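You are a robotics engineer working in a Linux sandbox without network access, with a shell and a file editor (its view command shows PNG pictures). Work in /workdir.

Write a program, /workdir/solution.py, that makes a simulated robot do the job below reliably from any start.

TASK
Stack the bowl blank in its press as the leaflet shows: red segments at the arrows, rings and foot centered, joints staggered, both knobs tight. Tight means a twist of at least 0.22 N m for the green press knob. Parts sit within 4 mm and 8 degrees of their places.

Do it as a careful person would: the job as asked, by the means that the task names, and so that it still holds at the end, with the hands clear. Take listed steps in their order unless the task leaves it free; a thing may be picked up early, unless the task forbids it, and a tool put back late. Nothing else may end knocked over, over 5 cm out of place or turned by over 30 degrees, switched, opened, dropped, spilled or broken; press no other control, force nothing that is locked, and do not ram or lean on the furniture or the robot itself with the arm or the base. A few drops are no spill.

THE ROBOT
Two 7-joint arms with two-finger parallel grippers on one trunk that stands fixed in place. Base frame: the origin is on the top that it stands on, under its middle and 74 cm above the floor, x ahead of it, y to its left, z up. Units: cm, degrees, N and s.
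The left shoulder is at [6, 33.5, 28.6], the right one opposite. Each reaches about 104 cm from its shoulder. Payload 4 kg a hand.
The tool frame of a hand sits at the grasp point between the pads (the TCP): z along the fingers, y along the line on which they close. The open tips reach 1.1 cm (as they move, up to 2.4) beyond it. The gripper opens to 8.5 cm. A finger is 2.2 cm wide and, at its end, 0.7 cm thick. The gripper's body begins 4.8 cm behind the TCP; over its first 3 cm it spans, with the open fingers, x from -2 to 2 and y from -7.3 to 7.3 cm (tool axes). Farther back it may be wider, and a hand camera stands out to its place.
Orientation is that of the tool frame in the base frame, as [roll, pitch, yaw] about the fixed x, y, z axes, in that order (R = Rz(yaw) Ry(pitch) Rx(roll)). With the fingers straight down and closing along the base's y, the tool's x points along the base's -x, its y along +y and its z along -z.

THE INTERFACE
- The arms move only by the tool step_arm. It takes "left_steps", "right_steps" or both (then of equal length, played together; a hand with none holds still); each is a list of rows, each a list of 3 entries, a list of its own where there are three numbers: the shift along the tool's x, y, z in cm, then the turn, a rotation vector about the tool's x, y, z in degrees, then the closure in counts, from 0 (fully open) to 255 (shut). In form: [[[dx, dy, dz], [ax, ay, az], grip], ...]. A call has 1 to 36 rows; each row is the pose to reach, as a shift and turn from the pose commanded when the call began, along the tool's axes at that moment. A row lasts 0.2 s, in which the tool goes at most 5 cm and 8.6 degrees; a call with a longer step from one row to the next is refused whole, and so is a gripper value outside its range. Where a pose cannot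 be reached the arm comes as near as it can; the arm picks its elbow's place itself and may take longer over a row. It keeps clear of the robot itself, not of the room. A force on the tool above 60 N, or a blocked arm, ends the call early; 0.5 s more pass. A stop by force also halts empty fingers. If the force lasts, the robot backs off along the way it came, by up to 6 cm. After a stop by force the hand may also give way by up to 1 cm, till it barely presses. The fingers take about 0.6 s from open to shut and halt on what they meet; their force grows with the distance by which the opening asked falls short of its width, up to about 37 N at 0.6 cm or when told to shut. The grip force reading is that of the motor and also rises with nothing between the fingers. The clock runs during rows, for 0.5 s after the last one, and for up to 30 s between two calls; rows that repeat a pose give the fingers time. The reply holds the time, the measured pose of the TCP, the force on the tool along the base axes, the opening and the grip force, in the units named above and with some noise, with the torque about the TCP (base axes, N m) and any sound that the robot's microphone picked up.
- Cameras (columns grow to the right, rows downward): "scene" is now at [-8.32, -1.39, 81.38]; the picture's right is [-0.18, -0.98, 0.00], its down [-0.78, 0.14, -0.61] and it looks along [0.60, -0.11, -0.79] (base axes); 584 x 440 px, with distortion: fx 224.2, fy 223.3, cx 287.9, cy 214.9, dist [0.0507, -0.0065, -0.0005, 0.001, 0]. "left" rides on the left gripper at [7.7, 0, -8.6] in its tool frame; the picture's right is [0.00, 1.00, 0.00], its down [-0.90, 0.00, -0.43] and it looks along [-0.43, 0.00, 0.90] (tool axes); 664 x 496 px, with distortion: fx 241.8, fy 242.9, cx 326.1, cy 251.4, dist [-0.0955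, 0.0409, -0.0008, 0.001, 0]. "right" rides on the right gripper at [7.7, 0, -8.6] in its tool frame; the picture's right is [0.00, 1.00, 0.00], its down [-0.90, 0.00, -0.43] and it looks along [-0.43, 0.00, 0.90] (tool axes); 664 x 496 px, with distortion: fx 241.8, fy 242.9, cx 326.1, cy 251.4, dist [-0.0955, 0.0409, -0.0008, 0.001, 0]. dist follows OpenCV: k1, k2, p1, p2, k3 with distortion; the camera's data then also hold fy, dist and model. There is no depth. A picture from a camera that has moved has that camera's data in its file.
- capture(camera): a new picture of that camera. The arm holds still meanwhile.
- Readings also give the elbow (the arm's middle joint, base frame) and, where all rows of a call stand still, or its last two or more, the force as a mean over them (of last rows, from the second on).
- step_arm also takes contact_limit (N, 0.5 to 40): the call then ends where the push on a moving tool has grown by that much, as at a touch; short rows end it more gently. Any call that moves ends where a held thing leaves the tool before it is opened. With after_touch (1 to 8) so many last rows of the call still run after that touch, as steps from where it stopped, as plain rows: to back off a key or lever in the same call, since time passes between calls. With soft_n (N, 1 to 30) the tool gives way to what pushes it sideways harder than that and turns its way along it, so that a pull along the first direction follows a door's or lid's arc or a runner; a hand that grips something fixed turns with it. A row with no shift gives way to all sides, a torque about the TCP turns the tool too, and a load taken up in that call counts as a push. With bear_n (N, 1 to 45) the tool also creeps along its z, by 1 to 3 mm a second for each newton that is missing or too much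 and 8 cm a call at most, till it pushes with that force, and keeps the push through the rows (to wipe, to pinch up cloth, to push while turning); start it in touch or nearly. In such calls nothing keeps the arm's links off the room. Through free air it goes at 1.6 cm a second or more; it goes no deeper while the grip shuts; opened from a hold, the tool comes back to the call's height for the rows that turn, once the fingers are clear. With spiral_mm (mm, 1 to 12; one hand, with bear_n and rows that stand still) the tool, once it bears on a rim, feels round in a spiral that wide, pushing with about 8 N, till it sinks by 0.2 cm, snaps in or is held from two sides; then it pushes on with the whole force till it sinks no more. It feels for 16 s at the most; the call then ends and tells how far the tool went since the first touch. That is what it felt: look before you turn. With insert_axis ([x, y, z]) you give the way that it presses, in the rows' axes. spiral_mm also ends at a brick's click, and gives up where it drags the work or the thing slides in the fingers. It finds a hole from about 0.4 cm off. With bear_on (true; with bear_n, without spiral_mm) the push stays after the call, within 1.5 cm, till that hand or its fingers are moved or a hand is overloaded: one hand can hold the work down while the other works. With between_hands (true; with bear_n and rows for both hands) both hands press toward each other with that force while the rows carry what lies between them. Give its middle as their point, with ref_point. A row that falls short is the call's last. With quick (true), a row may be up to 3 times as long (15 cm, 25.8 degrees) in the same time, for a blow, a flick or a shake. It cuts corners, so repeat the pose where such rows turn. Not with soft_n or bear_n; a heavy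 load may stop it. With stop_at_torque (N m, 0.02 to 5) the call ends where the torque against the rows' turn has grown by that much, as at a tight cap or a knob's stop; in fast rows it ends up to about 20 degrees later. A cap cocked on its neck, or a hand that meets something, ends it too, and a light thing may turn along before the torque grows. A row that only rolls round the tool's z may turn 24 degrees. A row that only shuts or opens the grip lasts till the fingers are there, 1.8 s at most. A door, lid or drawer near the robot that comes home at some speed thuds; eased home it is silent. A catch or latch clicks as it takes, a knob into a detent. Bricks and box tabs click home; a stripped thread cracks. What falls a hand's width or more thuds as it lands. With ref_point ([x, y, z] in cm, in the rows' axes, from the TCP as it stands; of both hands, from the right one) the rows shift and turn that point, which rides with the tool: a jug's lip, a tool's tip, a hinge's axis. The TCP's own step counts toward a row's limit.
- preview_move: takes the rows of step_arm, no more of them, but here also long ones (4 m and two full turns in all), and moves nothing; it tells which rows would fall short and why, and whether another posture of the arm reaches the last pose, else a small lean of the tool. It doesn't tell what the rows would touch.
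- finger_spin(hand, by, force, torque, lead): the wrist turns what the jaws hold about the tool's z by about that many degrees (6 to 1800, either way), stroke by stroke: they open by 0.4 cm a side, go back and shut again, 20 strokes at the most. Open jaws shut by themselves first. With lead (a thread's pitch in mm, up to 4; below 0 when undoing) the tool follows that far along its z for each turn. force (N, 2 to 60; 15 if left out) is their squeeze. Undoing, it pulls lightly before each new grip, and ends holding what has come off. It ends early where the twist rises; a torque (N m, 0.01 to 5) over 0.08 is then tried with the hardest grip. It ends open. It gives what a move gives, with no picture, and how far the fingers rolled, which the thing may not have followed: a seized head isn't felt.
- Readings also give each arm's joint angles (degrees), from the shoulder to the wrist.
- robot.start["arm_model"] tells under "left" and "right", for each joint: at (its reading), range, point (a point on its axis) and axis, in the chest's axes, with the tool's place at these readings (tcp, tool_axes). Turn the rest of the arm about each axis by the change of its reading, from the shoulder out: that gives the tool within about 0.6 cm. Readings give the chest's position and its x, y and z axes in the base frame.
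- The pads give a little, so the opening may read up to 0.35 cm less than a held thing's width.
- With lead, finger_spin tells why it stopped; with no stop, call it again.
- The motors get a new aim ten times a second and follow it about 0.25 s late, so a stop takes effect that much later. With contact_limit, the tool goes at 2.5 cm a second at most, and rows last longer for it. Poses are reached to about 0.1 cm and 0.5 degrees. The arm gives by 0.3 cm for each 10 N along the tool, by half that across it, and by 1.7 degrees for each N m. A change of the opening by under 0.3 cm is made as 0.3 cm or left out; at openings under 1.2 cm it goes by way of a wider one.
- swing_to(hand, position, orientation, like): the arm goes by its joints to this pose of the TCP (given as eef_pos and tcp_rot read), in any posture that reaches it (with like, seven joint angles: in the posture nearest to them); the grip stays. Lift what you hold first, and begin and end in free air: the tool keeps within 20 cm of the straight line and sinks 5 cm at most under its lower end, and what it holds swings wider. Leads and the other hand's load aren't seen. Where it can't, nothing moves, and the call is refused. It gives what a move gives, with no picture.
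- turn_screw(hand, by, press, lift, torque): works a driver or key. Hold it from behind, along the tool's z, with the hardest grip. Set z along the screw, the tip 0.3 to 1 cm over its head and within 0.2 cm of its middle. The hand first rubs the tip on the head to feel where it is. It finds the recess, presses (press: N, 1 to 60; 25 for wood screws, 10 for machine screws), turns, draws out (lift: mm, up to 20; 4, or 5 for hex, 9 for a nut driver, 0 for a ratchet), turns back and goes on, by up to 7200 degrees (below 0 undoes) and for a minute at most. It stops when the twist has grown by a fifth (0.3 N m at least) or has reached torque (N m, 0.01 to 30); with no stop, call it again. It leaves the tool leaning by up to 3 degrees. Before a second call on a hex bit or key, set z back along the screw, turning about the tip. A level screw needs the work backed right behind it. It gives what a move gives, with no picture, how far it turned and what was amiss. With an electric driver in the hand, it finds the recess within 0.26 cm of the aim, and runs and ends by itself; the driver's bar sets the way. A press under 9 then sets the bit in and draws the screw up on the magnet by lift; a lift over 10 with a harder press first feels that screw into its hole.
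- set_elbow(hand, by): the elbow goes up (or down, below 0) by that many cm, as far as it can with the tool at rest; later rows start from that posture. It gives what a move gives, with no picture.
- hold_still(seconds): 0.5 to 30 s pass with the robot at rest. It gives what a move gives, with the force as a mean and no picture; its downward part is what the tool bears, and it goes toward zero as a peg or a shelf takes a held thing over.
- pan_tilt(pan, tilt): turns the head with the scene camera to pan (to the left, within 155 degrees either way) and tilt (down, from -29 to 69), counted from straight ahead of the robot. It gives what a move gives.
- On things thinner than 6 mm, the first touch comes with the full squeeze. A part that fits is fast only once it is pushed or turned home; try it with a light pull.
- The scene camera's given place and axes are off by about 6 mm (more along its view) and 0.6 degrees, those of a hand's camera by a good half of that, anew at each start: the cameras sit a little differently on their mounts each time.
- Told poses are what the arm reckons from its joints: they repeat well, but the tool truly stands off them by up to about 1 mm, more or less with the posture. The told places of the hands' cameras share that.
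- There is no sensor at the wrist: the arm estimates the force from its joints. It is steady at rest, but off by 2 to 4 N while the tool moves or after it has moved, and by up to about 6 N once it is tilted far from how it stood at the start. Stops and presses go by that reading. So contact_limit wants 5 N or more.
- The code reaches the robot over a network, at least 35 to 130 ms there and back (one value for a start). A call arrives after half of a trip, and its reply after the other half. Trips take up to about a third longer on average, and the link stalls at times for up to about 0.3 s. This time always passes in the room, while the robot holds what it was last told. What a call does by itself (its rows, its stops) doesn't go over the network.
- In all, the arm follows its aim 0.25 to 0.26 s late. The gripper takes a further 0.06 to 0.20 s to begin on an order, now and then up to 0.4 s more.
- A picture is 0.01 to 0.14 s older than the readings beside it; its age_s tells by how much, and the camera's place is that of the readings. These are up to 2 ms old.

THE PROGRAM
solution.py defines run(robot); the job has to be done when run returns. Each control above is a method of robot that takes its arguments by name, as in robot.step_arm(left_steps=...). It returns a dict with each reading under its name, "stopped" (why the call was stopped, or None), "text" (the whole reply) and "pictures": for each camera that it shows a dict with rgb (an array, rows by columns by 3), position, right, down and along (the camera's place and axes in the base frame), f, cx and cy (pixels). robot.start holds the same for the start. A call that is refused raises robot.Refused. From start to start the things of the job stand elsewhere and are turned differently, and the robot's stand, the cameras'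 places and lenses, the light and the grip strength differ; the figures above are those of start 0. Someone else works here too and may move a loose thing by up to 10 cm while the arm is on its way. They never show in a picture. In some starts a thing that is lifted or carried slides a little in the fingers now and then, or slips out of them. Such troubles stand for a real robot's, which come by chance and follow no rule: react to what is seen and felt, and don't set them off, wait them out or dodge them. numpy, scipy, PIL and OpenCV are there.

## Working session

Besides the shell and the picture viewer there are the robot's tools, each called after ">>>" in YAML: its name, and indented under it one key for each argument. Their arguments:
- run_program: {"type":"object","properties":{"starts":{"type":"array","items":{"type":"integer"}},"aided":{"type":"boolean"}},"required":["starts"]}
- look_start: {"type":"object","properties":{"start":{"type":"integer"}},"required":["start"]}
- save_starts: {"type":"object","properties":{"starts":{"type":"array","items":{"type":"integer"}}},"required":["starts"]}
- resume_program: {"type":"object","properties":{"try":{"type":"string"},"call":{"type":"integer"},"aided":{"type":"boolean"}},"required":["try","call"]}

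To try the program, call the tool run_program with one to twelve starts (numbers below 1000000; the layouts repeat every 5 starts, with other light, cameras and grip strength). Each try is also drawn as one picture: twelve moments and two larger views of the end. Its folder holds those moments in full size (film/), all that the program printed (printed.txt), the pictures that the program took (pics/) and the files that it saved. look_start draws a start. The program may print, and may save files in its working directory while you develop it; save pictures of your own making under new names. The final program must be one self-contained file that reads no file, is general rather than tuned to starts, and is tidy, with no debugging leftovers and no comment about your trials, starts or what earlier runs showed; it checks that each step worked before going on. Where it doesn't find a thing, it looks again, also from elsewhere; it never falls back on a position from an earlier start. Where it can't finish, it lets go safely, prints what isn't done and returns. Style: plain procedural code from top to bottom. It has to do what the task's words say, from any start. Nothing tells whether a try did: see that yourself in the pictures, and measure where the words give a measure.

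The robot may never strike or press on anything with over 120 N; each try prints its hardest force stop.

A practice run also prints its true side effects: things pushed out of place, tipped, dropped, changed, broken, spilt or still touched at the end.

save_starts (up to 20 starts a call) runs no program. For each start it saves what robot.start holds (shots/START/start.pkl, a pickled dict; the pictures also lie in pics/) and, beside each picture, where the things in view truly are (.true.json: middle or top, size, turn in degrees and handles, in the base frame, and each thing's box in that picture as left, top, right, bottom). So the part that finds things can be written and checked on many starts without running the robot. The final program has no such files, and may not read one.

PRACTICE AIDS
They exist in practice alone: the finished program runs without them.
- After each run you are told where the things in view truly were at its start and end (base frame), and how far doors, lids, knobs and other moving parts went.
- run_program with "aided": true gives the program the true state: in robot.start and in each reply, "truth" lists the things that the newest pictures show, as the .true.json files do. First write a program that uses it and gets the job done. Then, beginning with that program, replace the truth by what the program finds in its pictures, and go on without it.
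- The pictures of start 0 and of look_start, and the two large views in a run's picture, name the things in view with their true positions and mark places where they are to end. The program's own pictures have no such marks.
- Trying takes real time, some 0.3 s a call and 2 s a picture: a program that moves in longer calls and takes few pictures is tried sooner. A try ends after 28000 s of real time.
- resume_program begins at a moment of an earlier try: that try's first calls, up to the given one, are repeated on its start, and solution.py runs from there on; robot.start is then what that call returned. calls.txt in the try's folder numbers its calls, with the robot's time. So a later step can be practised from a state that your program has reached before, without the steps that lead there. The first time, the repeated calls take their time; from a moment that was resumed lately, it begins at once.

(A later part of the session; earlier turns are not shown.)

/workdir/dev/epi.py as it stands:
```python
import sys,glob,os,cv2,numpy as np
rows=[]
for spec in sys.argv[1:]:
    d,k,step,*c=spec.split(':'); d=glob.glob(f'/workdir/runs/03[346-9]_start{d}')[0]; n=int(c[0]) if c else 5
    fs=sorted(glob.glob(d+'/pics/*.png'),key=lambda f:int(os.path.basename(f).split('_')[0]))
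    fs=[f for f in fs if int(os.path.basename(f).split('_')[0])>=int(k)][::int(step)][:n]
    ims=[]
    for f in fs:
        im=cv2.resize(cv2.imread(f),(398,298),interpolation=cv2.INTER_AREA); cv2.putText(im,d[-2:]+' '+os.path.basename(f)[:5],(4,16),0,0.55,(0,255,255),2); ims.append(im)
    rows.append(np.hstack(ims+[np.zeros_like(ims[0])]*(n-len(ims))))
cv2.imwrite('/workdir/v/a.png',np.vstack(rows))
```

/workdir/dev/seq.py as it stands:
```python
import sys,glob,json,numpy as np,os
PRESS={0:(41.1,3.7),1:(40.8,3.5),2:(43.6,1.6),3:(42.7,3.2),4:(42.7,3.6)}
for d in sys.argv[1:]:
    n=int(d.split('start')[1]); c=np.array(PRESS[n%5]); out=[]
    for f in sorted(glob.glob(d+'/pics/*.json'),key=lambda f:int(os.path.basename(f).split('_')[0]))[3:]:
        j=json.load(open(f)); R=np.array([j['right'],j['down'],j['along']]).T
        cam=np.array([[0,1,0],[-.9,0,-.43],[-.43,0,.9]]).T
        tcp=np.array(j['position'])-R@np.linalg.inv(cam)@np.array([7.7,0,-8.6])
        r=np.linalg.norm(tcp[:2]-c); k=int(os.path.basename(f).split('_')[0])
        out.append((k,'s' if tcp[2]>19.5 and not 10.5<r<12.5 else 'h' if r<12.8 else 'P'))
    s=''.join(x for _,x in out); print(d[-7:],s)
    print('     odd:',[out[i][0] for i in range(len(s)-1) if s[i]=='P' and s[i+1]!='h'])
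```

>>> run_program:
  starts: [52,53,54,55,56,57,58,59,60,61]

```text
start 52: the program ran to its end; ended at 1109 s after 623 calls; force stops 0; side effects: none; picture: runs/037_start52/film.png
truly, at the start (base frame, cm): bowl press middle [43.6, 1.6, 7.1], turned 43.0 degrees; red segment middle [23.7, -26.7, 2.0], turned 134.0 degrees; pale segment middle [23.4, -36.1, 2.0], turned -44.0 degrees; dark segment middle [19.1, -22.0, 2.0], turned 138.0 degrees; pale segment middle [37.9, -22.3, 2.0], turned 137.0 degrees; red segment middle [28.8, -12.7, 2.0], turned 135.0 degrees; pale segment middle [28.5, -22.1, 2.0], turned -48.0 degrees; dark segment middle [28.2, -31.5, 2.0], turned 130.0 degrees; pale segment middle [14.3, -26.6, 2.0], turned -50.0 degrees; red segment middle [33.1, -26.9, 2.0], turned -48.0 degrees; pale segment middle [23.9, -17.3, 2.0], turned -46.0 degrees; dark segment middle [33.4, -17.5, 2.0], turned 137.0 degrees; pale segment middle [18.8, -31.4, 2.0], turned -42.0 degrees; large glued ring middle [66.5, 18.0, 1.8], turned 38.0 degrees; small glued ring middle [56.5, 30.6, 1.8], turned 48.0 degrees; bowl foot middle [21.2, -7.8, 2.3], turned 44.0 degrees
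truly, at the end (base frame, cm): bowl press middle [43.6, 1.7, 7.1], turned 43.0 degrees; red segment middle [37.1, 0.3, 3.2], turned -167.0 degrees; dark segment middle [50.0, 3.2, 3.2], turned 13.0 degrees; pale segment middle [38.7, -2.7, 3.2], turned -137.0 degrees; red segment middle [48.1, -3.1, 3.2], turned -47.0 degrees; pale segment middle [37.3, 3.7, 3.2], turned 163.0 degrees; dark segment middle [39.1, 6.6, 3.2], turned 133.0 degrees; pale segment middle [42.3, 8.2, 3.2], turned 103.0 degrees; red segment middle [45.6, 8.0, 3.2], turned 73.0 degrees; pale segment middle [45.0, -4.7, 3.2], turned -77.0 degrees; dark segment middle [41.6, -4.5, 3.2], turned -108.0 degrees; pale segment middle [49.8, -0.2, 3.2], turned -17.0 degrees; large glued ring middle [43.5, 1.8, 5.2], turned 27.0 degrees; small glued ring middle [43.6, 1.8, 7.0], turned 42.0 degrees; bowl foot middle [43.6, 1.8, 9.3], turned 51.0 degrees; press bar middle [43.5, 1.8, 11.8], turned -137.0 degrees
The blank is stacked and both knobs are tight.

start 53: the program ran to its end; ended at 1035 s after 594 calls; force stops 0; side effects: none; picture: runs/037_start53/film.png
truly, at the start (base frame, cm): bowl press middle [42.7, 3.2, 7.1], turned 40.0 degrees; red segment middle [23.1, -25.6, 2.0], turned 135.0 degrees; pale segment middle [23.0, -35.0, 2.0], turned -42.0 degrees; dark segment middle [18.4, -20.9, 2.0], turned 139.0 degrees; pale segment middle [37.2, -20.8, 2.0], turned 138.0 degrees; red segment middle [27.9, -11.5, 2.0], turned 136.0 degrees; pale segment middle [27.8, -20.9, 2.0], turned -47.0 degrees; dark segment middle [27.7, -30.3, 2.0], turned 131.0 degrees; pale segment middle [13.6, -25.7, 2.0], turned -49.0 degrees; red segment middle [32.5, -25.5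, 2.0], turned -47.0 degrees; pale segment middle [23.1, -16.2, 2.0], turned -44.0 degrees; dark segment middle [32.5, -16.1, 2.0], turned 138.0 degrees; pale segment middle [18.3, -30.3, 2.0], turned -41.0 degrees; large glued ring middle [67.2, 15.2, 1.8], turned 38.0 degrees; small glued ring middle [57.2, 27.8, 1.8], turned 48.0 degrees; bowl foot middle [20.2, -6.7, 2.3], turned 45.0 degrees
truly, at the end (base frame, cm): bowl press middle [42.9, 3.3, 7.1], turned 39.0 degrees; red segment middle [36.4, 2.3, 3.2], turned -171.0 degrees; dark segment middle [49.4, 4.3, 3.2], turned 9.0 degrees; pale segment middle [37.7, -0.8, 3.2], turned -141.0 degrees; pale segment middle [49.1, 0.8, 3.2], turned -21.0 degrees; dark segment middle [38.8, 8.5, 3.2], turned 128.0 degrees; red segment middle [47.0, -1.8, 3.2], turned -51.0 degrees; pale segment middle [36.7, 5.7, 3.2], turned 158.0 degrees; dark segment middle [40.4, -2.8, 3.2], turned -112.0 degrees; pale segment middle [43.9, -3.2, 3.2], turned -81.0 degrees; large glued ring middle [42.9, 3.2, 5.2], turned 24.0 degrees; small glued ring middle [42.9, 3.2, 7.0], turned 38.0 degrees; bowl foot middle [43.0, 3.3, 9.3], turned 53.0 degrees; press bar middle [42.9, 3.2, 11.8], turned -141.0 degrees; green press knob middle [33.9, -3.8, 14.4], turned -97.0 degrees; green press knob middle [51.9, 10.5, 14.4], turned 57.0 degrees
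The blank is stacked and both knobs are tight.

start 54: the program ran to its end; ended at 1122 s after 598 calls; force stops 0; side effects: none; picture: runs/037_start54/film.png
truly, at the start (base frame, cm): bowl press middle [42.7, 3.6, 7.1], turned 43.0 degrees; red segment middle [23.1, -25.6, 2.0], turned 135.0 degrees; pale segment middle [23.0, -35.0, 2.0], turned -42.0 degrees; dark segment middle [18.4, -20.9, 2.0], turned 139.0 degrees; pale segment middle [37.2, -20.8, 2.0], turned 138.0 degrees; red segment middle [27.9, -11.4, 2.0], turned 136.0 degrees; pale segment middle [27.8, -20.9, 2.0], turned -47.0 degrees; dark segment middle [27.7, -30.3, 2.0], turned 131.0 degrees; pale segment middle [13.7, -25.7, 2.0], turned -49.0 degrees; red segment middle [32.5, -25.5, 2.0], turned -47.0 degrees; pale segment middle [23.1, -16.2, 2.0], turned -44.0 degrees; dark segment middle [32.5, -16.1, 2.0], turned 138.0 degrees; pale segment middle [18.3, -30.3, 2.0], turned -41.0 degrees; large glued ring middle [66.8, 14.3, 1.8], turned 45.0 degrees; small glued ring middle [55.4, 25.7, 1.8], turned 55.0 degrees; bowl foot middle [20.2, -6.7, 2.3], turned 45.0 degrees
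truly, at the end (base frame, cm): bowl press middle [42.8, 3.7, 7.1], turned 42.0 degrees; red segment middle [36.4, 2.2, 3.2], turned -168.0 degrees; dark segment middle [49.2, 5.1, 3.2], turned 12.0 degrees; pale segment middle [37.9, -0.8, 3.2], turned -138.0 degrees; red segment middle [44.9, 9.9, 3.2], turned 73.0 degrees; pale segment middle [36.5, 5.5, 3.2], turned 162.0 degrees; dark segment middle [38.2, 8.5, 3.2], turned 132.0 degrees; pale segment middle [44.1, -2.7, 3.2], turned -78.0 degrees; red segment middle [47.2, -1.2, 3.2], turned -48.0 degrees; pale segment middle [41.4, 10.1, 3.2], turned 103.0 degrees; dark segment middle [40.7, -2.7, 3.2], turned -107.0 degrees; pale segment middle [49.1, 1.7, 3.2], turned -18.0 degrees; large glued ring middle [42.8, 3.6, 5.2], turned 58.0 degrees; small glued ring middle [42.8, 3.6, 7.0], turned 72.0 degrees; bowl foot middle [42.7, 3.6, 9.3], turned 5.0 degrees; press bar middle [42.8, 3.7, 11.8], turned 42.0 degrees
The blank is stacked and both knobs are tight.

start 55: the program ran to its end; ended at 1065 s after 569 calls; force stops 0; side effects: none; picture: runs/037_start55/film.png
truly, at the start (base frame, cm): bowl press middle [41.1, 3.7, 7.1], turned 48.0 degrees; red segment middle [23.1, -25.6, 2.0], turned 135.0 degrees; pale segment middle [23.0, -35.0, 2.0], turned -42.0 degrees; dark segment middle [18.4, -20.9, 2.0], turned 139.0 degrees; pale segment middle [37.2, -20.8, 2.0], turned 138.0 degrees; red segment middle [27.9, -11.5, 2.0], turned 136.0 degrees; pale segment middle [27.8, -20.9, 2.0], turned -47.0 degrees; dark segment middle [27.7, -30.3, 2.0], turned 131.0 degrees; pale segment middle [13.6, -25.7, 2.0], turned -49.0 degrees; red segment middle [32.5, -25.5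, 2.0], turned -47.0 degrees; pale segment middle [23.1, -16.2, 2.0], turned -44.0 degrees; dark segment middle [32.5, -16.1, 2.0], turned 138.0 degrees; pale segment middle [18.3, -30.3, 2.0], turned -41.0 degrees; large glued ring middle [67.0, 13.2, 1.8], turned 42.0 degrees; small glued ring middle [56.3, 25.3, 1.8], turned 52.0 degrees; bowl foot middle [20.2, -6.7, 2.3], turned 45.0 degrees
truly, at the end (base frame, cm): bowl press middle [41.0, 3.8, 7.1], turned 46.0 degrees; red segment middle [34.6, 2.0, 3.2], turned -164.0 degrees; dark segment middle [36.2, 8.4, 3.2], turned 136.0 degrees; pale segment middle [36.4, -1.0, 3.2], turned -134.0 degrees; red segment middle [42.6, 10.2, 3.2], turned 76.0 degrees; pale segment middle [34.6, 5.4, 3.2], turned 166.0 degrees; dark segment middle [47.3, 5.6, 3.2], turned 16.0 degrees; pale segment middle [42.8, -2.6, 3.2], turned -74.0 degrees; red segment middle [45.7, -0.7, 3.2], turned -44.0 degrees; pale segment middle [39.2, 10.2, 3.2], turned 106.0 degrees; dark segment middle [39.4, -2.5, 3.2], turned -104.0 degrees; pale segment middle [47.4, 2.2, 3.2], turned -14.0 degrees; large glued ring middle [40.9, 3.8, 5.2], turned 31.0 degrees; small glued ring middle [41.0, 3.8, 7.0], turned 46.0 degrees; bowl foot middle [41.1, 3.8, 9.3], turned 59.0 degrees; press bar middle [41.0, 3.8, 11.8], turned -134.0 degrees
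The blank is stacked and both knobs are tight.

start 56: the program ran to its end; ended at 1117 s after 620 calls; force stops 0; side effects: none; picture: runs/037_start56/film.png
truly, at the start (base frame, cm): bowl press middle [40.8, 3.5, 7.1], turned 42.0 degrees; red segment middle [23.0, -25.6, 2.0], turned 135.0 degrees; pale segment middle [22.9, -35.0, 2.0], turned -42.0 degrees; dark segment middle [18.3, -20.9, 2.0], turned 139.0 degrees; pale segment middle [37.1, -20.8, 2.0], turned 138.0 degrees; red segment middle [27.8, -11.4, 2.0], turned 136.0 degrees; pale segment middle [27.7, -20.8, 2.0], turned -47.0 degrees; dark segment middle [27.6, -30.2, 2.0], turned 131.0 degrees; pale segment middle [13.6, -25.6, 2.0], turned -49.0 degrees; red segment middle [32.4, -25.5, 2.0], turned -47.0 degrees; pale segment middle [23.0, -16.2, 2.0], turned -44.0 degrees; dark segment middle [32.5, -16.1, 2.0], turned 138.0 degrees; pale segment middle [18.2, -30.3, 2.0], turned -41.0 degrees; large glued ring middle [67.8, 14.5, 1.8], turned 47.0 degrees; small glued ring middle [56.2, 25.6, 1.8], turned 57.0 degrees; bowl foot middle [20.1, -6.7, 2.3], turned 45.0 degrees
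truly, at the end (base frame, cm): bowl press middle [40.9, 3.4, 7.1], turned 40.0 degrees; red segment middle [45.1, -1.6, 3.2], turned -50.0 degrees; dark segment middle [47.4, 4.6, 3.2], turned 10.0 degrees; pale segment middle [35.8, -0.7, 3.2], turned -140.0 degrees; red segment middle [34.4, 2.3, 3.2], turned -170.0 degrees; dark segment middle [36.7, 8.5, 3.2], turned 129.0 degrees; pale segment middle [42.0, -3.0, 3.2], turned -80.0 degrees; pale segment middle [34.7, 5.8, 3.2], turned 160.0 degrees; dark segment middle [38.6, -2.7, 3.2], turned -110.0 degrees; pale segment middle [47.1, 1.2, 3.2], turned -20.0 degrees; large glued ring middle [40.9, 3.5, 5.2], turned 25.0 degrees; small glued ring middle [40.9, 3.4, 7.0], turned 40.0 degrees; bowl foot middle [40.9, 3.5, 9.3], turned 63.0 degrees; press bar middle [40.8, 3.5, 11.8], turned -140.0 degrees; green press knob middle [32.1, -4.0, 14.4], turned 49.0 degrees; green press knob middle [49.7, 10.8, 14.4], turned -40.0 degrees
The blank is stacked and both knobs are tight.

start 57: the program ran to its end; ended at 1051 s after 599 calls; force stops 0; side effects: none; picture: runs/037_start57/film.png
truly, at the start (base frame, cm): bowl press middle [43.6, 1.6, 7.1], turned 43.0 degrees; red segment middle [23.7, -26.7, 2.0], turned 134.0 degrees; pale segment middle [23.4, -36.1, 2.0], turned -44.0 degrees; dark segment middle [19.1, -22.0, 2.0], turned 138.0 degrees; pale segment middle [37.9, -22.3, 2.0], turned 137.0 degrees; red segment middle [28.8, -12.7, 2.0], turned 135.0 degrees; pale segment middle [28.5, -22.1, 2.0], turned -48.0 degrees; dark segment middle [28.2, -31.5, 2.0], turned 130.0 degrees; pale segment middle [14.3, -26.6, 2.0], turned -50.0 degrees; red segment middle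 [33.1, -26.9, 2.0], turned -48.0 degrees; pale segment middle [23.9, -17.3, 2.0], turned -46.0 degrees; dark segment middle [33.4, -17.5, 2.0], turned 137.0 degrees; pale segment middle [18.8, -31.4, 2.0], turned -42.0 degrees; large glued ring middle [66.5, 18.0, 1.8], turned 38.0 degrees; small glued ring middle [56.5, 30.6, 1.8], turned 48.0 degrees; bowl foot middle [21.2, -7.8, 2.3], turned 44.0 degrees
truly, at the end (base frame, cm): bowl press middle [43.5, 1.8, 7.1], turned 43.0 degrees; red segment middle [37.1, 0.4, 3.2], turned -167.0 degrees; dark segment middle [50.0, 3.2, 3.2], turned 13.0 degrees; pale segment middle [38.7, -2.6, 3.2], turned -137.0 degrees; pale segment middle [37.2, 3.8, 3.2], turned 163.0 degrees; dark segment middle [39.1, 6.6, 3.2], turned 133.0 degrees; red segment middle [48.1, -3.1, 3.2], turned -47.0 degrees; pale segment middle [45.1, -4.6, 3.2], turned -77.0 degrees; dark segment middle [41.7, -4.5, 3.2], turned -107.0 degrees; pale segment middle [49.8, -0.2, 3.2], turned -17.0 degrees; large glued ring middle [43.6, 1.7, 5.2], turned 28.0 degrees; small glued ring middle [43.6, 1.7, 7.0], turned 43.0 degrees; bowl foot middle [43.6, 1.8, 9.3], turned 28.0 degrees; press bar middle [43.5, 1.7, 11.8], turned -137.0 degrees; green press knob middle [35.1, -6.0, 14.4], turned -69.0 degrees; green press knob middle [52.0, 9.6, 14.4], turned 60.0 degrees
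The blank is stacked and both knobs are tight.

start 58: the program ran to its end; ended at 1142 s after 687 calls; force stops 0; side effects: none; picture: runs/037_start58/film.png
truly, at the start (base frame, cm): bowl press middle [42.7, 3.2, 7.1], turned 40.0 degrees; red segment middle [23.1, -25.6, 2.0], turned 135.0 degrees; pale segment middle [23.0, -35.0, 2.0], turned -42.0 degrees; dark segment middle [18.4, -20.9, 2.0], turned 139.0 degrees; pale segment middle [37.2, -20.8, 2.0], turned 138.0 degrees; red segment middle [27.9, -11.5, 2.0], turned 136.0 degrees; pale segment middle [27.8, -20.9, 2.0], turned -47.0 degrees; dark segment middle [27.7, -30.3, 2.0], turned 131.0 degrees; pale segment middle [13.6, -25.7, 2.0], turned -49.0 degrees; red segment middle [32.5, -25.5, 2.0], turned -47.0 degrees; pale segment middle [23.1, -16.2, 2.0], turned -44.0 degrees; dark segment middle [32.5, -16.1, 2.0], turned 138.0 degrees; pale segment middle [18.3, -30.3, 2.0], turned -41.0 degrees; large glued ring middle [67.2, 15.2, 1.8], turned 38.0 degrees; small glued ring middle [57.2, 27.8, 1.8], turned 48.0 degrees; bowl foot middle [20.2, -6.7, 2.3], turned 45.0 degrees
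truly, at the end (base frame, cm): bowl press middle [42.7, 3.2, 7.1], turned 39.0 degrees; red segment middle [36.2, 2.2, 3.2], turned -171.0 degrees; pale segment middle [37.5, -0.9, 3.2], turned -141.0 degrees; dark segment middle [49.1, 4.2, 3.2], turned 9.0 degrees; pale segment middle [47.7, 7.4, 3.2], turned 39.0 degrees; red segment middle [45.0, 9.4, 3.2], turned 69.0 degrees; pale segment middle [43.6, -3.3, 3.2], turned -80.0 degrees; dark segment middle [38.6, 8.3, 3.2], turned 129.0 degrees; pale segment middle [41.6, 9.7, 3.2], turned 99.0 degrees; red segment middle [46.8, -1.9, 3.2], turned -51.0 degrees; pale segment middle [36.5, 5.6, 3.2], turned 159.0 degrees; dark segment middle [40.3, -2.9, 3.2], turned -111.0 degrees; pale segment middle [48.8, 0.8, 3.2], turned -21.0 degrees; large glued ring middle [42.6, 3.2, 5.2], turned 24.0 degrees; small glued ring middle [42.6, 3.2, 7.0], turned 39.0 degrees; bowl foot middle [42.6, 3.2, 9.3], turned 59.0 degrees
The blank is stacked and both knobs are tight.

start 59: the program ran to its end; ended at 1125 s after 618 calls; force stops 0; side effects: none; picture: runs/037_start59/film.png
truly, at the start (base frame, cm): bowl press middle [42.7, 3.6, 7.1], turned 43.0 degrees; red segment middle [23.1, -25.6, 2.0], turned 135.0 degrees; pale segment middle [23.0, -35.0, 2.0], turned -42.0 degrees; dark segment middle [18.4, -20.9, 2.0], turned 139.0 degrees; pale segment middle [37.2, -20.8, 2.0], turned 138.0 degrees; red segment middle [27.9, -11.4, 2.0], turned 136.0 degrees; pale segment middle [27.8, -20.9, 2.0], turned -47.0 degrees; dark segment middle [27.7, -30.3, 2.0], turned 131.0 degrees; pale segment middle [13.7, -25.7, 2.0], turned -49.0 degrees; red segment middle [32.5, -25.5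, 2.0], turned -47.0 degrees; pale segment middle [23.1, -16.2, 2.0], turned -44.0 degrees; dark segment middle [32.5, -16.1, 2.0], turned 138.0 degrees; pale segment middle [18.3, -30.3, 2.0], turned -41.0 degrees; large glued ring middle [66.8, 14.3, 1.8], turned 45.0 degrees; small glued ring middle [55.4, 25.7, 1.8], turned 55.0 degrees; bowl foot middle [20.2, -6.7, 2.3], turned 45.0 degrees
truly, at the end (base frame, cm): bowl press middle [42.6, 3.6, 7.1], turned 43.0 degrees; red segment middle [36.2, 2.1, 3.2], turned -167.0 degrees; pale segment middle [37.8, -0.9, 3.2], turned -137.0 degrees; dark segment middle [49.0, 5.1, 3.2], turned 13.0 degrees; pale segment middle [36.3, 5.6, 3.2], turned 163.0 degrees; dark segment middle [38.2, 8.5, 3.2], turned 132.0 degrees; red segment middle [47.1, -1.2, 3.2], turned -47.0 degrees; pale segment middle [44.1, -2.8, 3.2], turned -77.0 degrees; dark segment middle [40.7, -2.7, 3.2], turned -107.0 degrees; pale segment middle [48.9, 1.7, 3.2], turned -17.0 degrees; large glued ring middle [42.6, 3.6, 5.2], turned 28.0 degrees; small glued ring middle [42.6, 3.6, 7.0], turned 73.0 degrees; bowl foot middle [42.6, 3.6, 9.3], turned 64.0 degrees; press bar middle [42.5, 3.6, 11.8], turned -137.0 degrees; green press knob middle [34.1, -4.2, 14.4], turned -55.0 degrees; green press knob middle [51.0, 11.5, 14.4], turned 45.0 degrees
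The blank is stacked and both knobs are tight.

start 60: the program ran to its end; ended at 1118 s after 615 calls; force stops 0; side effects: none; picture: runs/037_start60/film.png
truly, at the start (base frame, cm): bowl press middle [41.1, 3.7, 7.1], turned 48.0 degrees; red segment middle [23.1, -25.6, 2.0], turned 135.0 degrees; pale segment middle [23.0, -35.0, 2.0], turned -42.0 degrees; dark segment middle [18.4, -20.9, 2.0], turned 139.0 degrees; pale segment middle [37.2, -20.8, 2.0], turned 138.0 degrees; red segment middle [27.9, -11.5, 2.0], turned 136.0 degrees; pale segment middle [27.8, -20.9, 2.0], turned -47.0 degrees; dark segment middle [27.7, -30.3, 2.0], turned 131.0 degrees; pale segment middle [13.6, -25.7, 2.0], turned -49.0 degrees; red segment middle [32.5, -25.5, 2.0], turned -47.0 degrees; pale segment middle [23.1, -16.2, 2.0], turned -44.0 degrees; dark segment middle [32.5, -16.1, 2.0], turned 138.0 degrees; pale segment middle [18.3, -30.3, 2.0], turned -41.0 degrees; large glued ring middle [67.0, 13.2, 1.8], turned 42.0 degrees; small glued ring middle [56.3, 25.3, 1.8], turned 52.0 degrees; bowl foot middle [20.2, -6.7, 2.3], turned 45.0 degrees
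truly, at the end (base frame, cm): bowl press middle [41.1, 3.8, 7.1], turned 47.0 degrees; red segment middle [34.9, 1.8, 3.2], turned -163.0 degrees; pale segment middle [36.6, -1.1, 3.2], turned -133.0 degrees; dark segment middle [47.5, 5.8, 3.2], turned 17.0 degrees; pale segment middle [43.1, -2.5, 3.2], turned -73.0 degrees; dark segment middle [36.3, 8.3, 3.2], turned 137.0 degrees; pale segment middle [39.2, 10.1, 3.2], turned 107.0 degrees; red segment middle [46.0, -0.8, 3.2], turned -43.0 degrees; pale segment middle [34.8, 5.2, 3.2], turned 167.0 degrees; dark segment middle [39.7, -2.6, 3.2], turned -103.0 degrees; pale segment middle [47.6, 2.2, 3.2], turned -13.0 degrees; large glued ring middle [41.2, 3.8, 5.2], turned 62.0 degrees; small glued ring middle [41.2, 3.8, 7.0], turned 48.0 degrees; bowl foot middle [41.3, 3.7, 9.3], turned 37.0 degrees; press bar middle [41.1, 3.7, 11.8], turned -133.0 degrees; green press knob middle [33.3, -4.6, 14.4], turned -41.0 degrees
The blank is stacked and both knobs are tight.

start 61: the simulator could not run this start; take another
```

>>> run_program:
  starts: [62,63,64,65]

```text
start 62: the program ran to its end; ended at 987 s after 566 calls; force stops 0; side effects: none; picture: runs/038_start62/film.png
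truly, at the start (base frame, cm): bowl press middle [43.6, 1.6, 7.1], turned 43.0 degrees; red segment middle [23.7, -26.7, 2.0], turned 134.0 degrees; pale segment middle [23.4, -36.1, 2.0], turned -44.0 degrees; dark segment middle [19.1, -22.0, 2.0], turned 138.0 degrees; pale segment middle [37.9, -22.3, 2.0], turned 137.0 degrees; red segment middle [28.8, -12.7, 2.0], turned 135.0 degrees; pale segment middle [28.5, -22.1, 2.0], turned -48.0 degrees; dark segment middle [28.2, -31.5, 2.0], turned 130.0 degrees; pale segment middle [14.3, -26.6, 2.0], turned -50.0 degrees; red segment middle [33.1, -26.9, 2.0], turned -48.0 degrees; pale segment middle [23.9, -17.3, 2.0], turned -46.0 degrees; dark segment middle [33.4, -17.5, 2.0], turned 137.0 degrees; pale segment middle [18.8, -31.4, 2.0], turned -42.0 degrees; large glued ring middle [66.5, 18.0, 1.8], turned 38.0 degrees; small glued ring middle [56.5, 30.6, 1.8], turned 48.0 degrees; bowl foot middle [21.2, -7.8, 2.3], turned 44.0 degrees
truly, at the end (base frame, cm): bowl press middle [43.5, 1.7, 7.1], turned 42.0 degrees; red segment middle [37.1, 0.4, 3.2], turned -168.0 degrees; dark segment middle [49.9, 3.0, 3.2], turned 12.0 degrees; pale segment middle [38.5, -2.7, 3.2], turned -138.0 degrees; red segment middle [45.5, 8.0, 3.2], turned 72.0 degrees; pale segment middle [37.2, 3.7, 3.2], turned 162.0 degrees; dark segment middle [39.0, 6.6, 3.2], turned 132.0 degrees; pale segment middle [42.1, 8.1, 3.2], turned 102.0 degrees; red segment middle [47.9, -3.2, 3.2], turned -48.0 degrees; pale segment middle [44.8, -4.7, 3.2], turned -78.0 degrees; dark segment middle [41.5, -4.6, 3.2], turned -108.0 degrees; pale segment middle [49.7, -0.3, 3.2], turned -18.0 degrees; large glued ring middle [43.4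, 1.8, 5.2], turned 27.0 degrees; small glued ring middle [43.5, 1.8, 7.0], turned 42.0 degrees; bowl foot middle [43.5, 1.7, 9.3], turned 48.0 degrees; press bar middle [43.4, 1.7, 11.8], turned -138.0 degrees
The blank is stacked and both knobs are tight.

start 63: the program ran to its end; ended at 1054 s after 601 calls; force stops 0; side effects: none; picture: runs/038_start63/film.png
truly, at the start (base frame, cm): bowl press middle [42.7, 3.2, 7.1], turned 40.0 degrees; red segment middle [23.1, -25.6, 2.0], turned 135.0 degrees; pale segment middle [23.0, -35.0, 2.0], turned -42.0 degrees; dark segment middle [18.4, -20.9, 2.0], turned 139.0 degrees; pale segment middle [37.2, -20.8, 2.0], turned 138.0 degrees; red segment middle [27.9, -11.5, 2.0], turned 136.0 degrees; pale segment middle [27.8, -20.9, 2.0], turned -47.0 degrees; dark segment middle [27.7, -30.3, 2.0], turned 131.0 degrees; pale segment middle [13.6, -25.7, 2.0], turned -49.0 degrees; red segment middle [32.5, -25.5, 2.0], turned -47.0 degrees; pale segment middle [23.1, -16.2, 2.0], turned -44.0 degrees; dark segment middle [32.5, -16.1, 2.0], turned 138.0 degrees; pale segment middle [18.3, -30.3, 2.0], turned -41.0 degrees; large glued ring middle [67.2, 15.2, 1.8], turned 38.0 degrees; small glued ring middle [57.2, 27.8, 1.8], turned 48.0 degrees; bowl foot middle [20.2, -6.7, 2.3], turned 45.0 degrees
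truly, at the end (base frame, cm): bowl press middle [42.6, 3.3, 7.1], turned 40.0 degrees; red segment middle [36.2, 2.2, 3.2], turned -170.0 degrees; dark segment middle [38.3, 8.4, 3.2], turned 130.0 degrees; pale segment middle [37.5, -1.0, 3.2], turned -140.0 degrees; red segment middle [44.8, 9.5, 3.2], turned 70.0 degrees; pale segment middle [36.4, 5.6, 3.2], turned 160.0 degrees; dark segment middle [49.0, 4.5, 3.2], turned 10.0 degrees; pale segment middle [41.4, 9.8, 3.2], turned 100.0 degrees; red segment middle [46.9, -1.7, 3.2], turned -50.0 degrees; pale segment middle [48.8, 1.1, 3.2], turned -20.0 degrees; dark segment middle [40.3, -2.8, 3.2], turned -110.0 degrees; pale segment middle [43.8, -3.2, 3.2], turned -80.0 degrees; large glued ring middle [42.6, 3.3, 5.2], turned 55.0 degrees; small glued ring middle [42.6, 3.3, 7.0], turned 41.0 degrees; bowl foot middle [42.6, 3.3, 9.3], turned 84.0 degrees; press bar middle [42.5, 3.3, 11.8], turned -140.0 degrees
The blank is stacked and both knobs are tight.

start 64: the program ran to its end; ended at 1028 s after 583 calls; force stops 0; side effects: none; picture: runs/038_start64/film.png
truly, at the start (base frame, cm): bowl press middle [42.7, 3.6, 7.1], turned 43.0 degrees; red segment middle [23.1, -25.6, 2.0], turned 135.0 degrees; pale segment middle [23.0, -35.0, 2.0], turned -42.0 degrees; dark segment middle [18.4, -20.9, 2.0], turned 139.0 degrees; pale segment middle [37.2, -20.8, 2.0], turned 138.0 degrees; red segment middle [27.9, -11.4, 2.0], turned 136.0 degrees; pale segment middle [27.8, -20.9, 2.0], turned -47.0 degrees; dark segment middle [27.7, -30.3, 2.0], turned 131.0 degrees; pale segment middle [13.7, -25.7, 2.0], turned -49.0 degrees; red segment middle [32.5, -25.5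, 2.0], turned -47.0 degrees; pale segment middle [23.1, -16.2, 2.0], turned -44.0 degrees; dark segment middle [32.5, -16.1, 2.0], turned 138.0 degrees; pale segment middle [18.3, -30.3, 2.0], turned -41.0 degrees; large glued ring middle [66.8, 14.3, 1.8], turned 45.0 degrees; small glued ring middle [55.4, 25.7, 1.8], turned 55.0 degrees; bowl foot middle [20.2, -6.7, 2.3], turned 45.0 degrees
truly, at the end (base frame, cm): bowl press middle [42.8, 3.7, 7.1], turned 42.0 degrees; red segment middle [36.4, 2.4, 3.2], turned -168.0 degrees; dark segment middle [38.4, 8.6, 3.2], turned 132.0 degrees; pale segment middle [37.8, -0.7, 3.2], turned -138.0 degrees; pale segment middle [36.6, 5.8, 3.2], turned 162.0 degrees; dark segment middle [49.2, 5.0, 3.2], turned 12.0 degrees; red segment middle [47.2, -1.2, 3.2], turned -48.0 degrees; pale segment middle [44.1, -2.8, 3.2], turned -78.0 degrees; dark segment middle [40.7, -2.5, 3.2], turned -108.0 degrees; pale segment middle [49.1, 1.6, 3.2], turned -18.0 degrees; large glued ring middle [42.8, 3.7, 5.2], turned 27.0 degrees; small glued ring middle [42.8, 3.7, 7.0], turned 42.0 degrees; bowl foot middle [42.9, 3.7, 9.3], turned 54.0 degrees; press bar middle [42.8, 3.6, 11.8], turned -138.0 degrees; green press knob middle [34.2, -3.9, 14.4], turned -90.0 degrees; green press knob middle [51.4, 11.4, 14.4], turned 53.0 degrees
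The blank is stacked and both knobs are tight.

start 65: the program ran to its end; ended at 1231 s after 702 calls; force stops 0; side effects: none; picture: runs/038_start65/film.png
truly, at the start (base frame, cm): bowl press middle [41.1, 3.7, 7.1], turned 48.0 degrees; red segment middle [23.1, -25.6, 2.0], turned 135.0 degrees; pale segment middle [23.0, -35.0, 2.0], turned -42.0 degrees; dark segment middle [18.4, -20.9, 2.0], turned 139.0 degrees; pale segment middle [37.2, -20.8, 2.0], turned 138.0 degrees; red segment middle [27.9, -11.5, 2.0], turned 136.0 degrees; pale segment middle [27.8, -20.9, 2.0], turned -47.0 degrees; dark segment middle [27.7, -30.3, 2.0], turned 131.0 degrees; pale segment middle [13.6, -25.7, 2.0], turned -49.0 degrees; red segment middle [32.5, -25.5, 2.0], turned -47.0 degrees; pale segment middle [23.1, -16.2, 2.0], turned -44.0 degrees; dark segment middle [32.5, -16.1, 2.0], turned 138.0 degrees; pale segment middle [18.3, -30.3, 2.0], turned -41.0 degrees; large glued ring middle [67.0, 13.2, 1.8], turned 42.0 degrees; small glued ring middle [56.3, 25.3, 1.8], turned 52.0 degrees; bowl foot middle [20.2, -6.7, 2.3], turned 45.0 degrees
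truly, at the end (base frame, cm): bowl press middle [41.0, 3.9, 7.1], turned 47.0 degrees; red segment middle [34.8, 1.8, 3.2], turned -162.0 degrees; pale segment middle [36.6, -1.1, 3.2], turned -133.0 degrees; dark segment middle [47.2, 5.9, 3.2], turned 18.0 degrees; pale segment middle [34.6, 5.3, 3.2], turned 168.0 degrees; dark segment middle [36.2, 8.3, 3.2], turned 137.0 degrees; pale segment middle [38.9, 10.2, 3.2], turned 107.0 degrees; red segment middle [45.9, -0.6, 3.2], turned -42.0 degrees; pale segment middle [43.0, -2.5, 3.2], turned -72.0 degrees; dark segment middle [39.6, -2.6, 3.2], turned -102.0 degrees; pale segment middle [47.4, 2.4, 3.2], turned -12.0 degrees; large glued ring middle [41.1, 3.8, 5.2], turned 63.0 degrees; small glued ring middle [41.0, 3.8, 7.0], turned 77.0 degrees; bowl foot middle [41.0, 3.8, 9.3], turned 29.0 degrees; press bar middle [41.0, 3.8, 11.8], turned 48.0 degrees; green press knob middle [33.2, -4.6, 14.4], turned -72.0 degrees
The blank is stacked and both knobs are tight.
```

```bash
cd /workdir; python3 dev/seq.py runs/037_* runs/038_*; ls runs/037_start52/film
```

```text
start52 ssssssssssPhhhssssssPhhhPhhhPhhhPhhhPhhhPhhhPhhhhPhhhPhhhPhhhPhhhPhhhPhhhPhhhssssssssPshhPhhhhhhPhhhhhhhhhhh
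     odd: [393]
start53 ssssssssssPhhhPhhhPhhhhPhhhPhhhPhhhPhhhPhhhPhhhPssPhhhPhhhPhhhPhhhPhhhPhhhPshhPhhhhhPhhhhhhhhhhhhhh
     odd: [242, 355]
start54 ssssssssssPhhhPhhhPhhhPhhhPssssssPhhhPhhhPhhhPhhhPhhhPhhhhPhhhPhhhPhhhPhhhPhhhPshhPhhhhhhhhhPhhhhhhhhh
     odd: [134, 374]
start55 ssssssssssPhhhPssPhhhPhhhhPhhhPhhhPhhhPhhhPhhhPhhhPhhhPhhhPhhhPhhhPhhhPhhhPshhPhhhhhPhhhhhhhhh
     odd: [66, 358]
start56 ssssssssssPhhhPhhhPhhhPhhhPhhhPssssPhhhPhhhPhhhPhhhPhhhPhhhPhhhPhhhPhhhPhhhPshhPhhhhhhPhhhhhhhhhhhhhhhhh
     odd: [154, 360]
start57 ssssssssssPhhhPhhhPhhhPhhhPhhhPhhhPhhhPhhhPhhhPhhhPhhhPhhhPhhhPhhhPhhhssssssPshhPhhhhhhhhPhhhhhhhhhhhh
     odd: [359]
start58 ssssssssssssPhhhPhhhPhhhPhhhssssssPhhhPhhhPhhhhhPhhhPhhhPhhhPhhhPhhhPhhhPhhhPhhhPshhPhhhhhhhPhhhhhhhhhhhhhhhhhhhh
     odd: [379]
start59 ssssssssssPhhhPhhhPssssPssPhhhPhhhPhhhPhhhPhhhPhhhPhhhPhhhPhhhPhhhPhhhPhhhPhhhPshhPhhhhhhPhhhhhhhhhhhh
     odd: [91, 113, 390]
start60 ssssssssssPhhhPhhhPhhhPhhhssssssPhhhPhhhPhhhPhhhPhhhPhhhPhhhPhhhPhssPhhhPhhhPhhhPshhPhhhhhPhhhhhhhhhhhh
     odd: [388]
start62 ssssssssssPhhhPhhhPhhhPhhhPhhhPhhhPhhhPhhhPhhhPhhhPhhhPhhhPhhhPssPhhhPhhhPshhPhhhhhPhhhhhhhhh
     odd: [312, 357]
start63 ssssssssssPhhhPhhhPhhhPhhhPhhhPhhhPhhhPhhhPhhhPhhhPhhhPhhhPhhhPhhhPhhhssssssssPshhPhhhhhPhhhhhhhhhhhhh
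     odd: [360]
start64 ssssssssssPhhhPhhhPhhhPhhhPhhhPhhhPhhhPhhhPhhhPhhhPhhhPhhhPhhhPhhhPhhhPshhPhhhhhhPhhhhhhhhhhhhhh
     odd: [339]
start65 ssssssssssPhhhhhPhhhPhhhPhhhssssssPssssssPhhhPhhhPhhhPhhhssssssPhhhPhhhPhhhPhhhPhssPhhhPhhhPhhhPssssssssPshhssPhhhhhPhhhhhhhhhhhhh
     odd: [160, 439, 471]
00_0s.png
01_40s.png
02_87s.png
03_147s.png
04_187s.png
05_263s.png
06_327s.png
07_459s.png
08_584s.png
09_809s.png
10_948s.png
11_1109s.png
```

```bash
cd /workdir; python3 - <<'EOF'
import glob,cv2,numpy as np,os
ims=[]
for d in sorted(glob.glob('runs/03[78]_start*')):
    fs=sorted(glob.glob(d+'/film/*.png'))
    if not fs: continue
    im=cv2.imread(fs[-1]); h,w=im.shape[:2]
    c=im[int(h*.24):int(h*.64),int(w*.28):int(w*.68)]; c=cv2.resize(c,(400,300),interpolation=cv2.INTER_CUBIC); cv2.putText(c,d[-2:],(4,18),0,.7,(0,255,255),2); ims.append(c)
while len(ims)%4: ims.append(np.zeros_like(ims[0]))
cv2.imwrite('v/ends.png',np.vstack([np.hstack(ims[i:i+4]) for i in range(0,len(ims),4)]))
EOF
python3 dev/epi.py 53:242:1:4 54:134:1:4 59:91:1:4 59:113:1:4 60:312:1:4
```

```text
(no output)
```

View /workdir/v/ends.png

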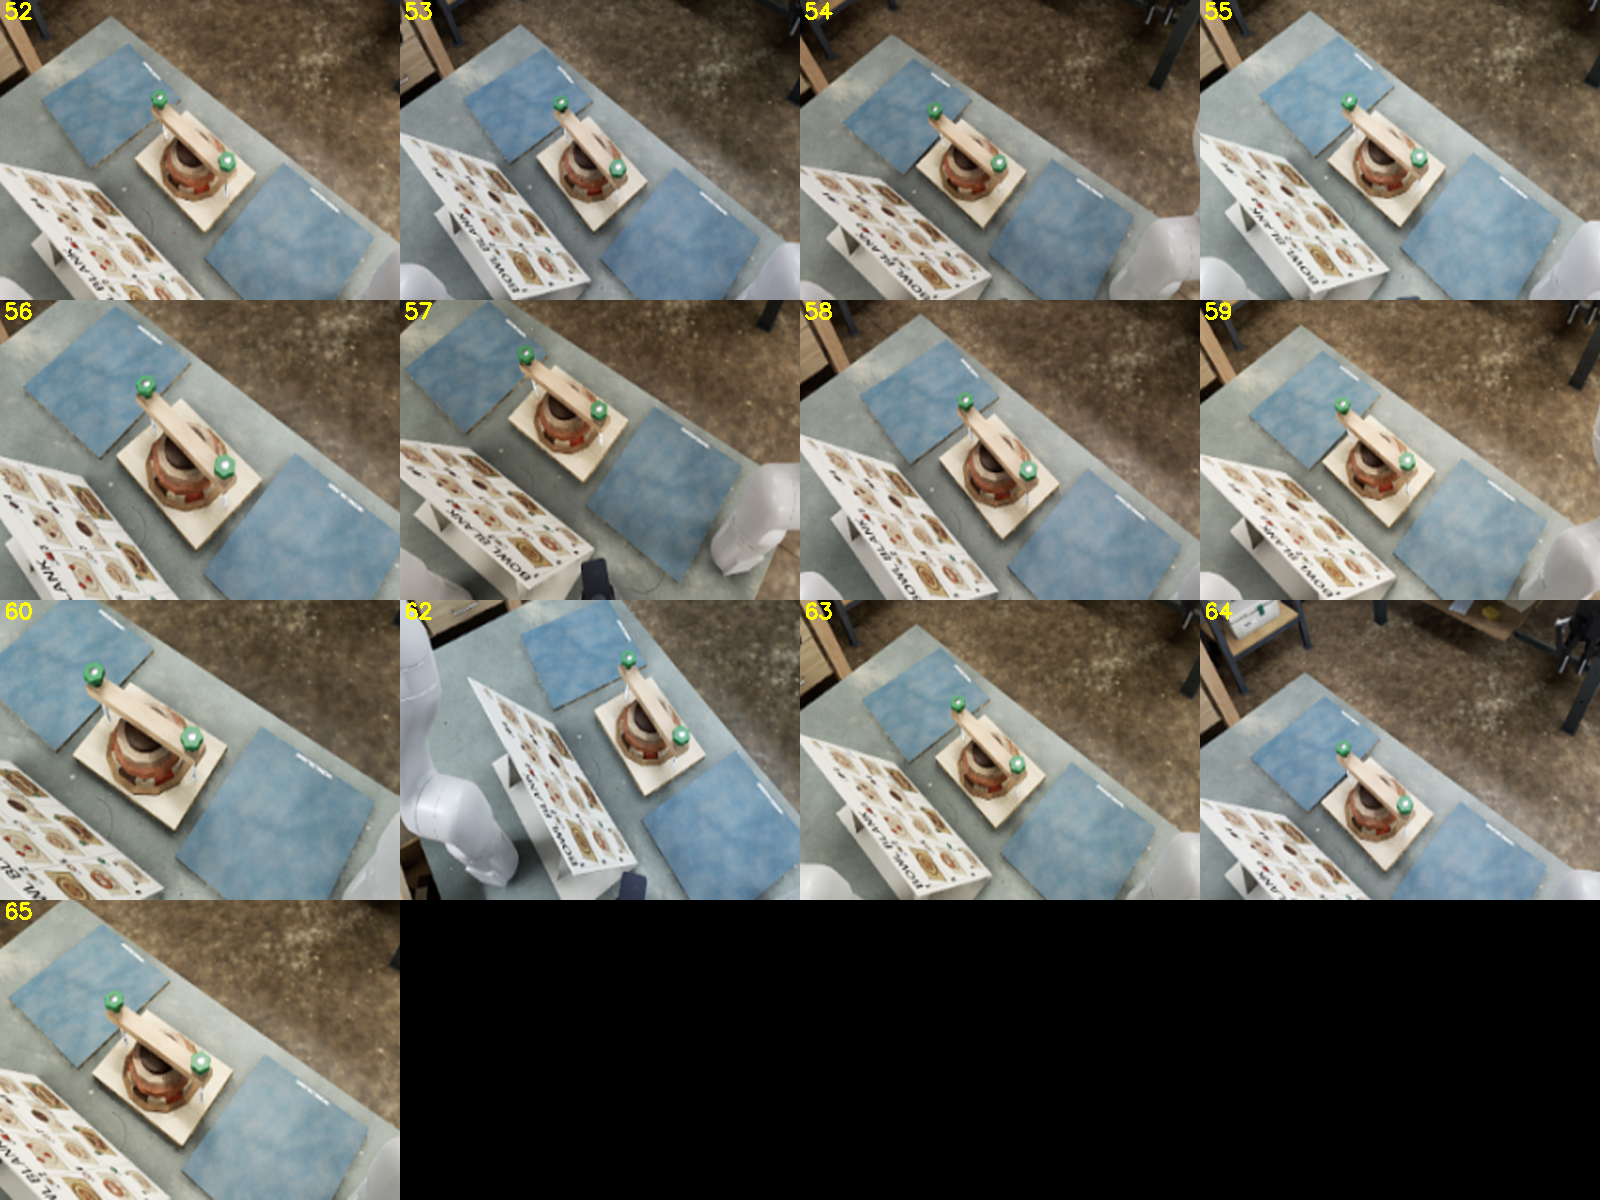

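View /workdir/v/a.png

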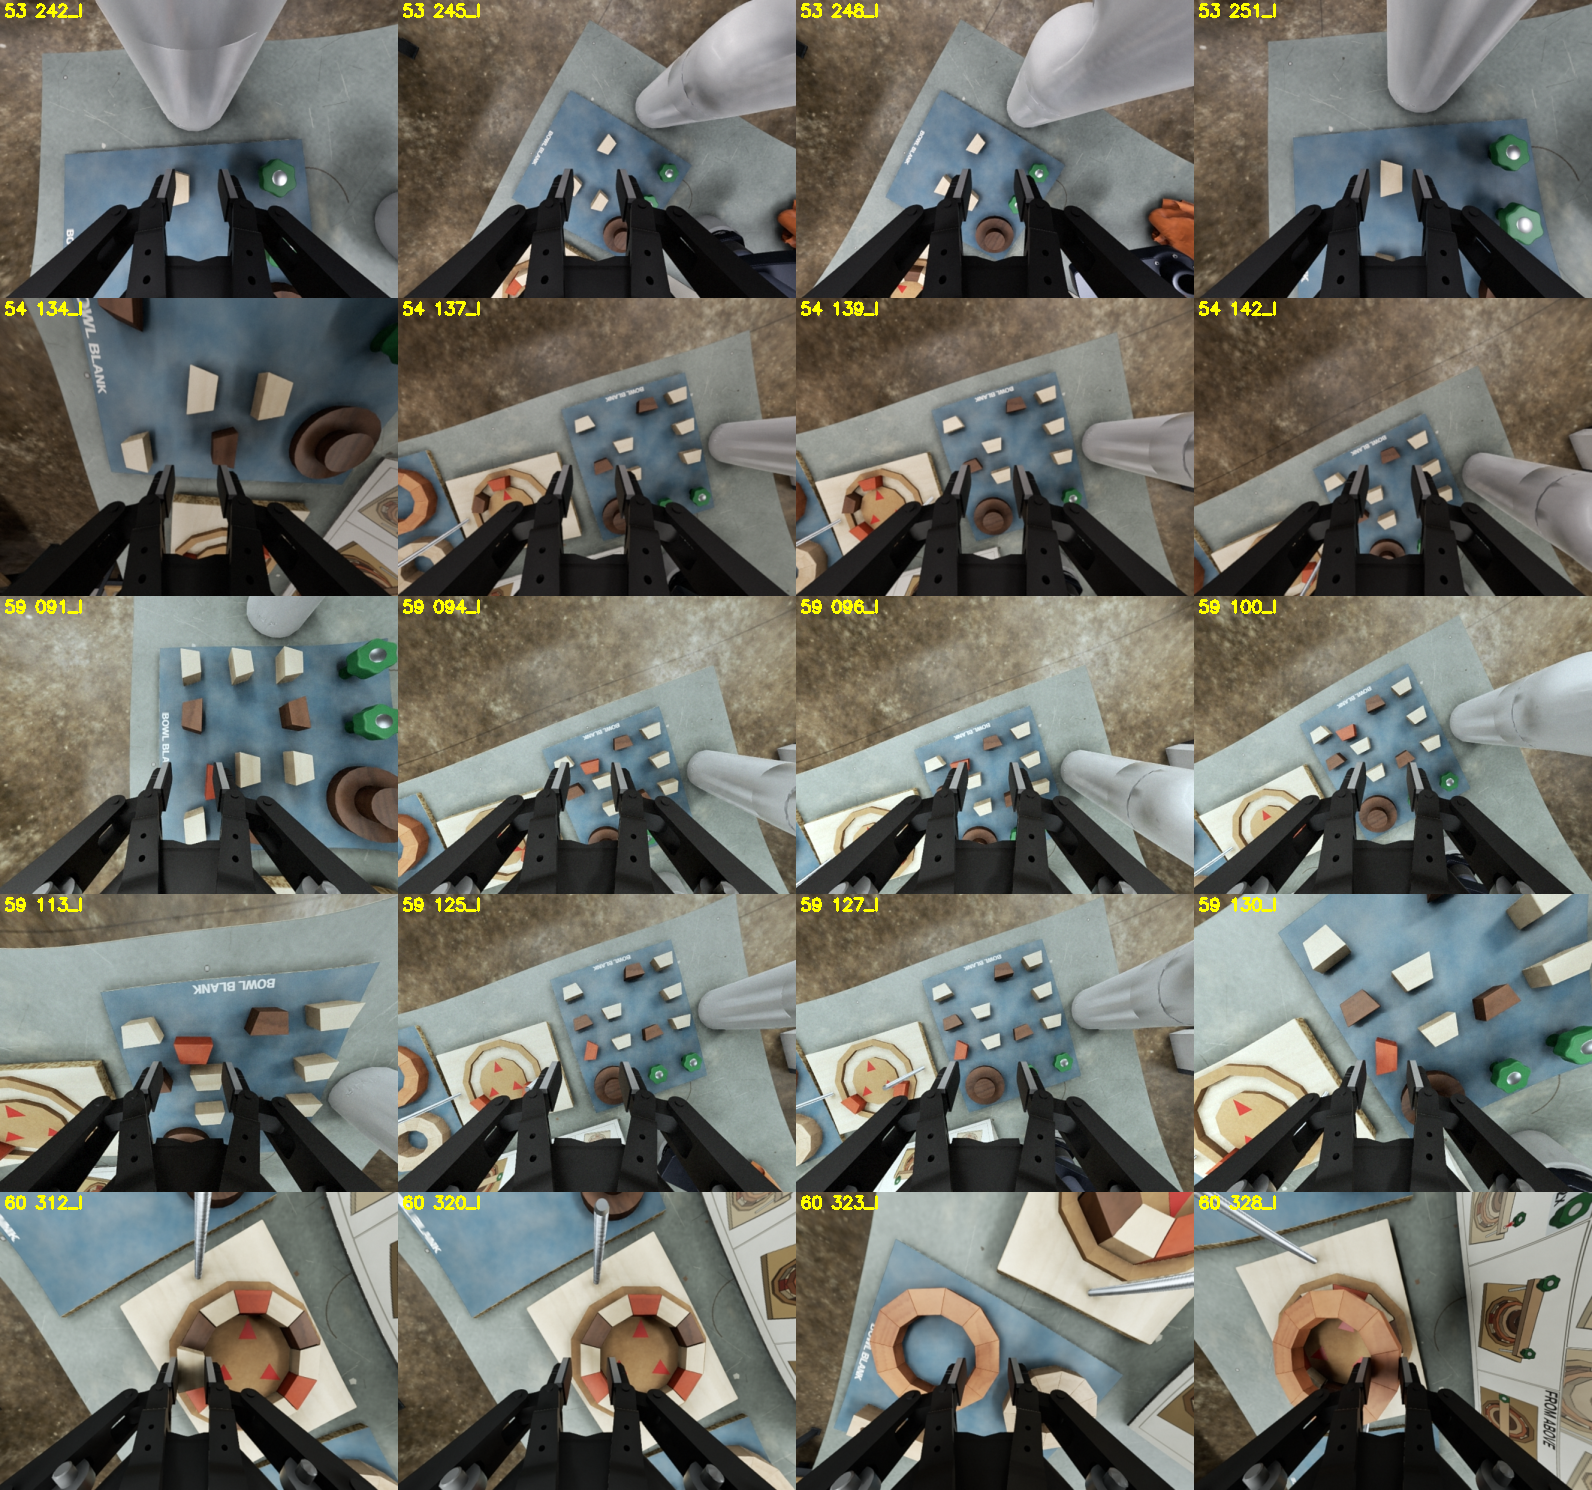

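```bash
cd /workdir; python3 dev/epi.py 55:66:1:4 56:154:1:4 62:312:1:4 65:160:1:4 65:439:3:4; cp v/a.png v/b.png; python3 - <<'EOF'
import glob,os
for n,i in ((60,67),(65,80)):
    fs=sorted(glob.glob(f'/workdir/runs/03[78]_start{n}/pics/*.json'),key=lambda f:int(os.path.basename(f).split('_')[0]))[3:]
    print(n,[os.path.basename(f)[:5] for f in fs[i-4:i+6]])
EOF
```

```text
60 ['320_l', '323_l', '328_l', '336_l', '338_l', '341_l', '346_l', '348_l', '353_l', '356_l']
65 ['362_l', '364_l', '372_l', '375_l', '380_l', '387_l', '389_l', '393_l', '398_l', '400_l']
```

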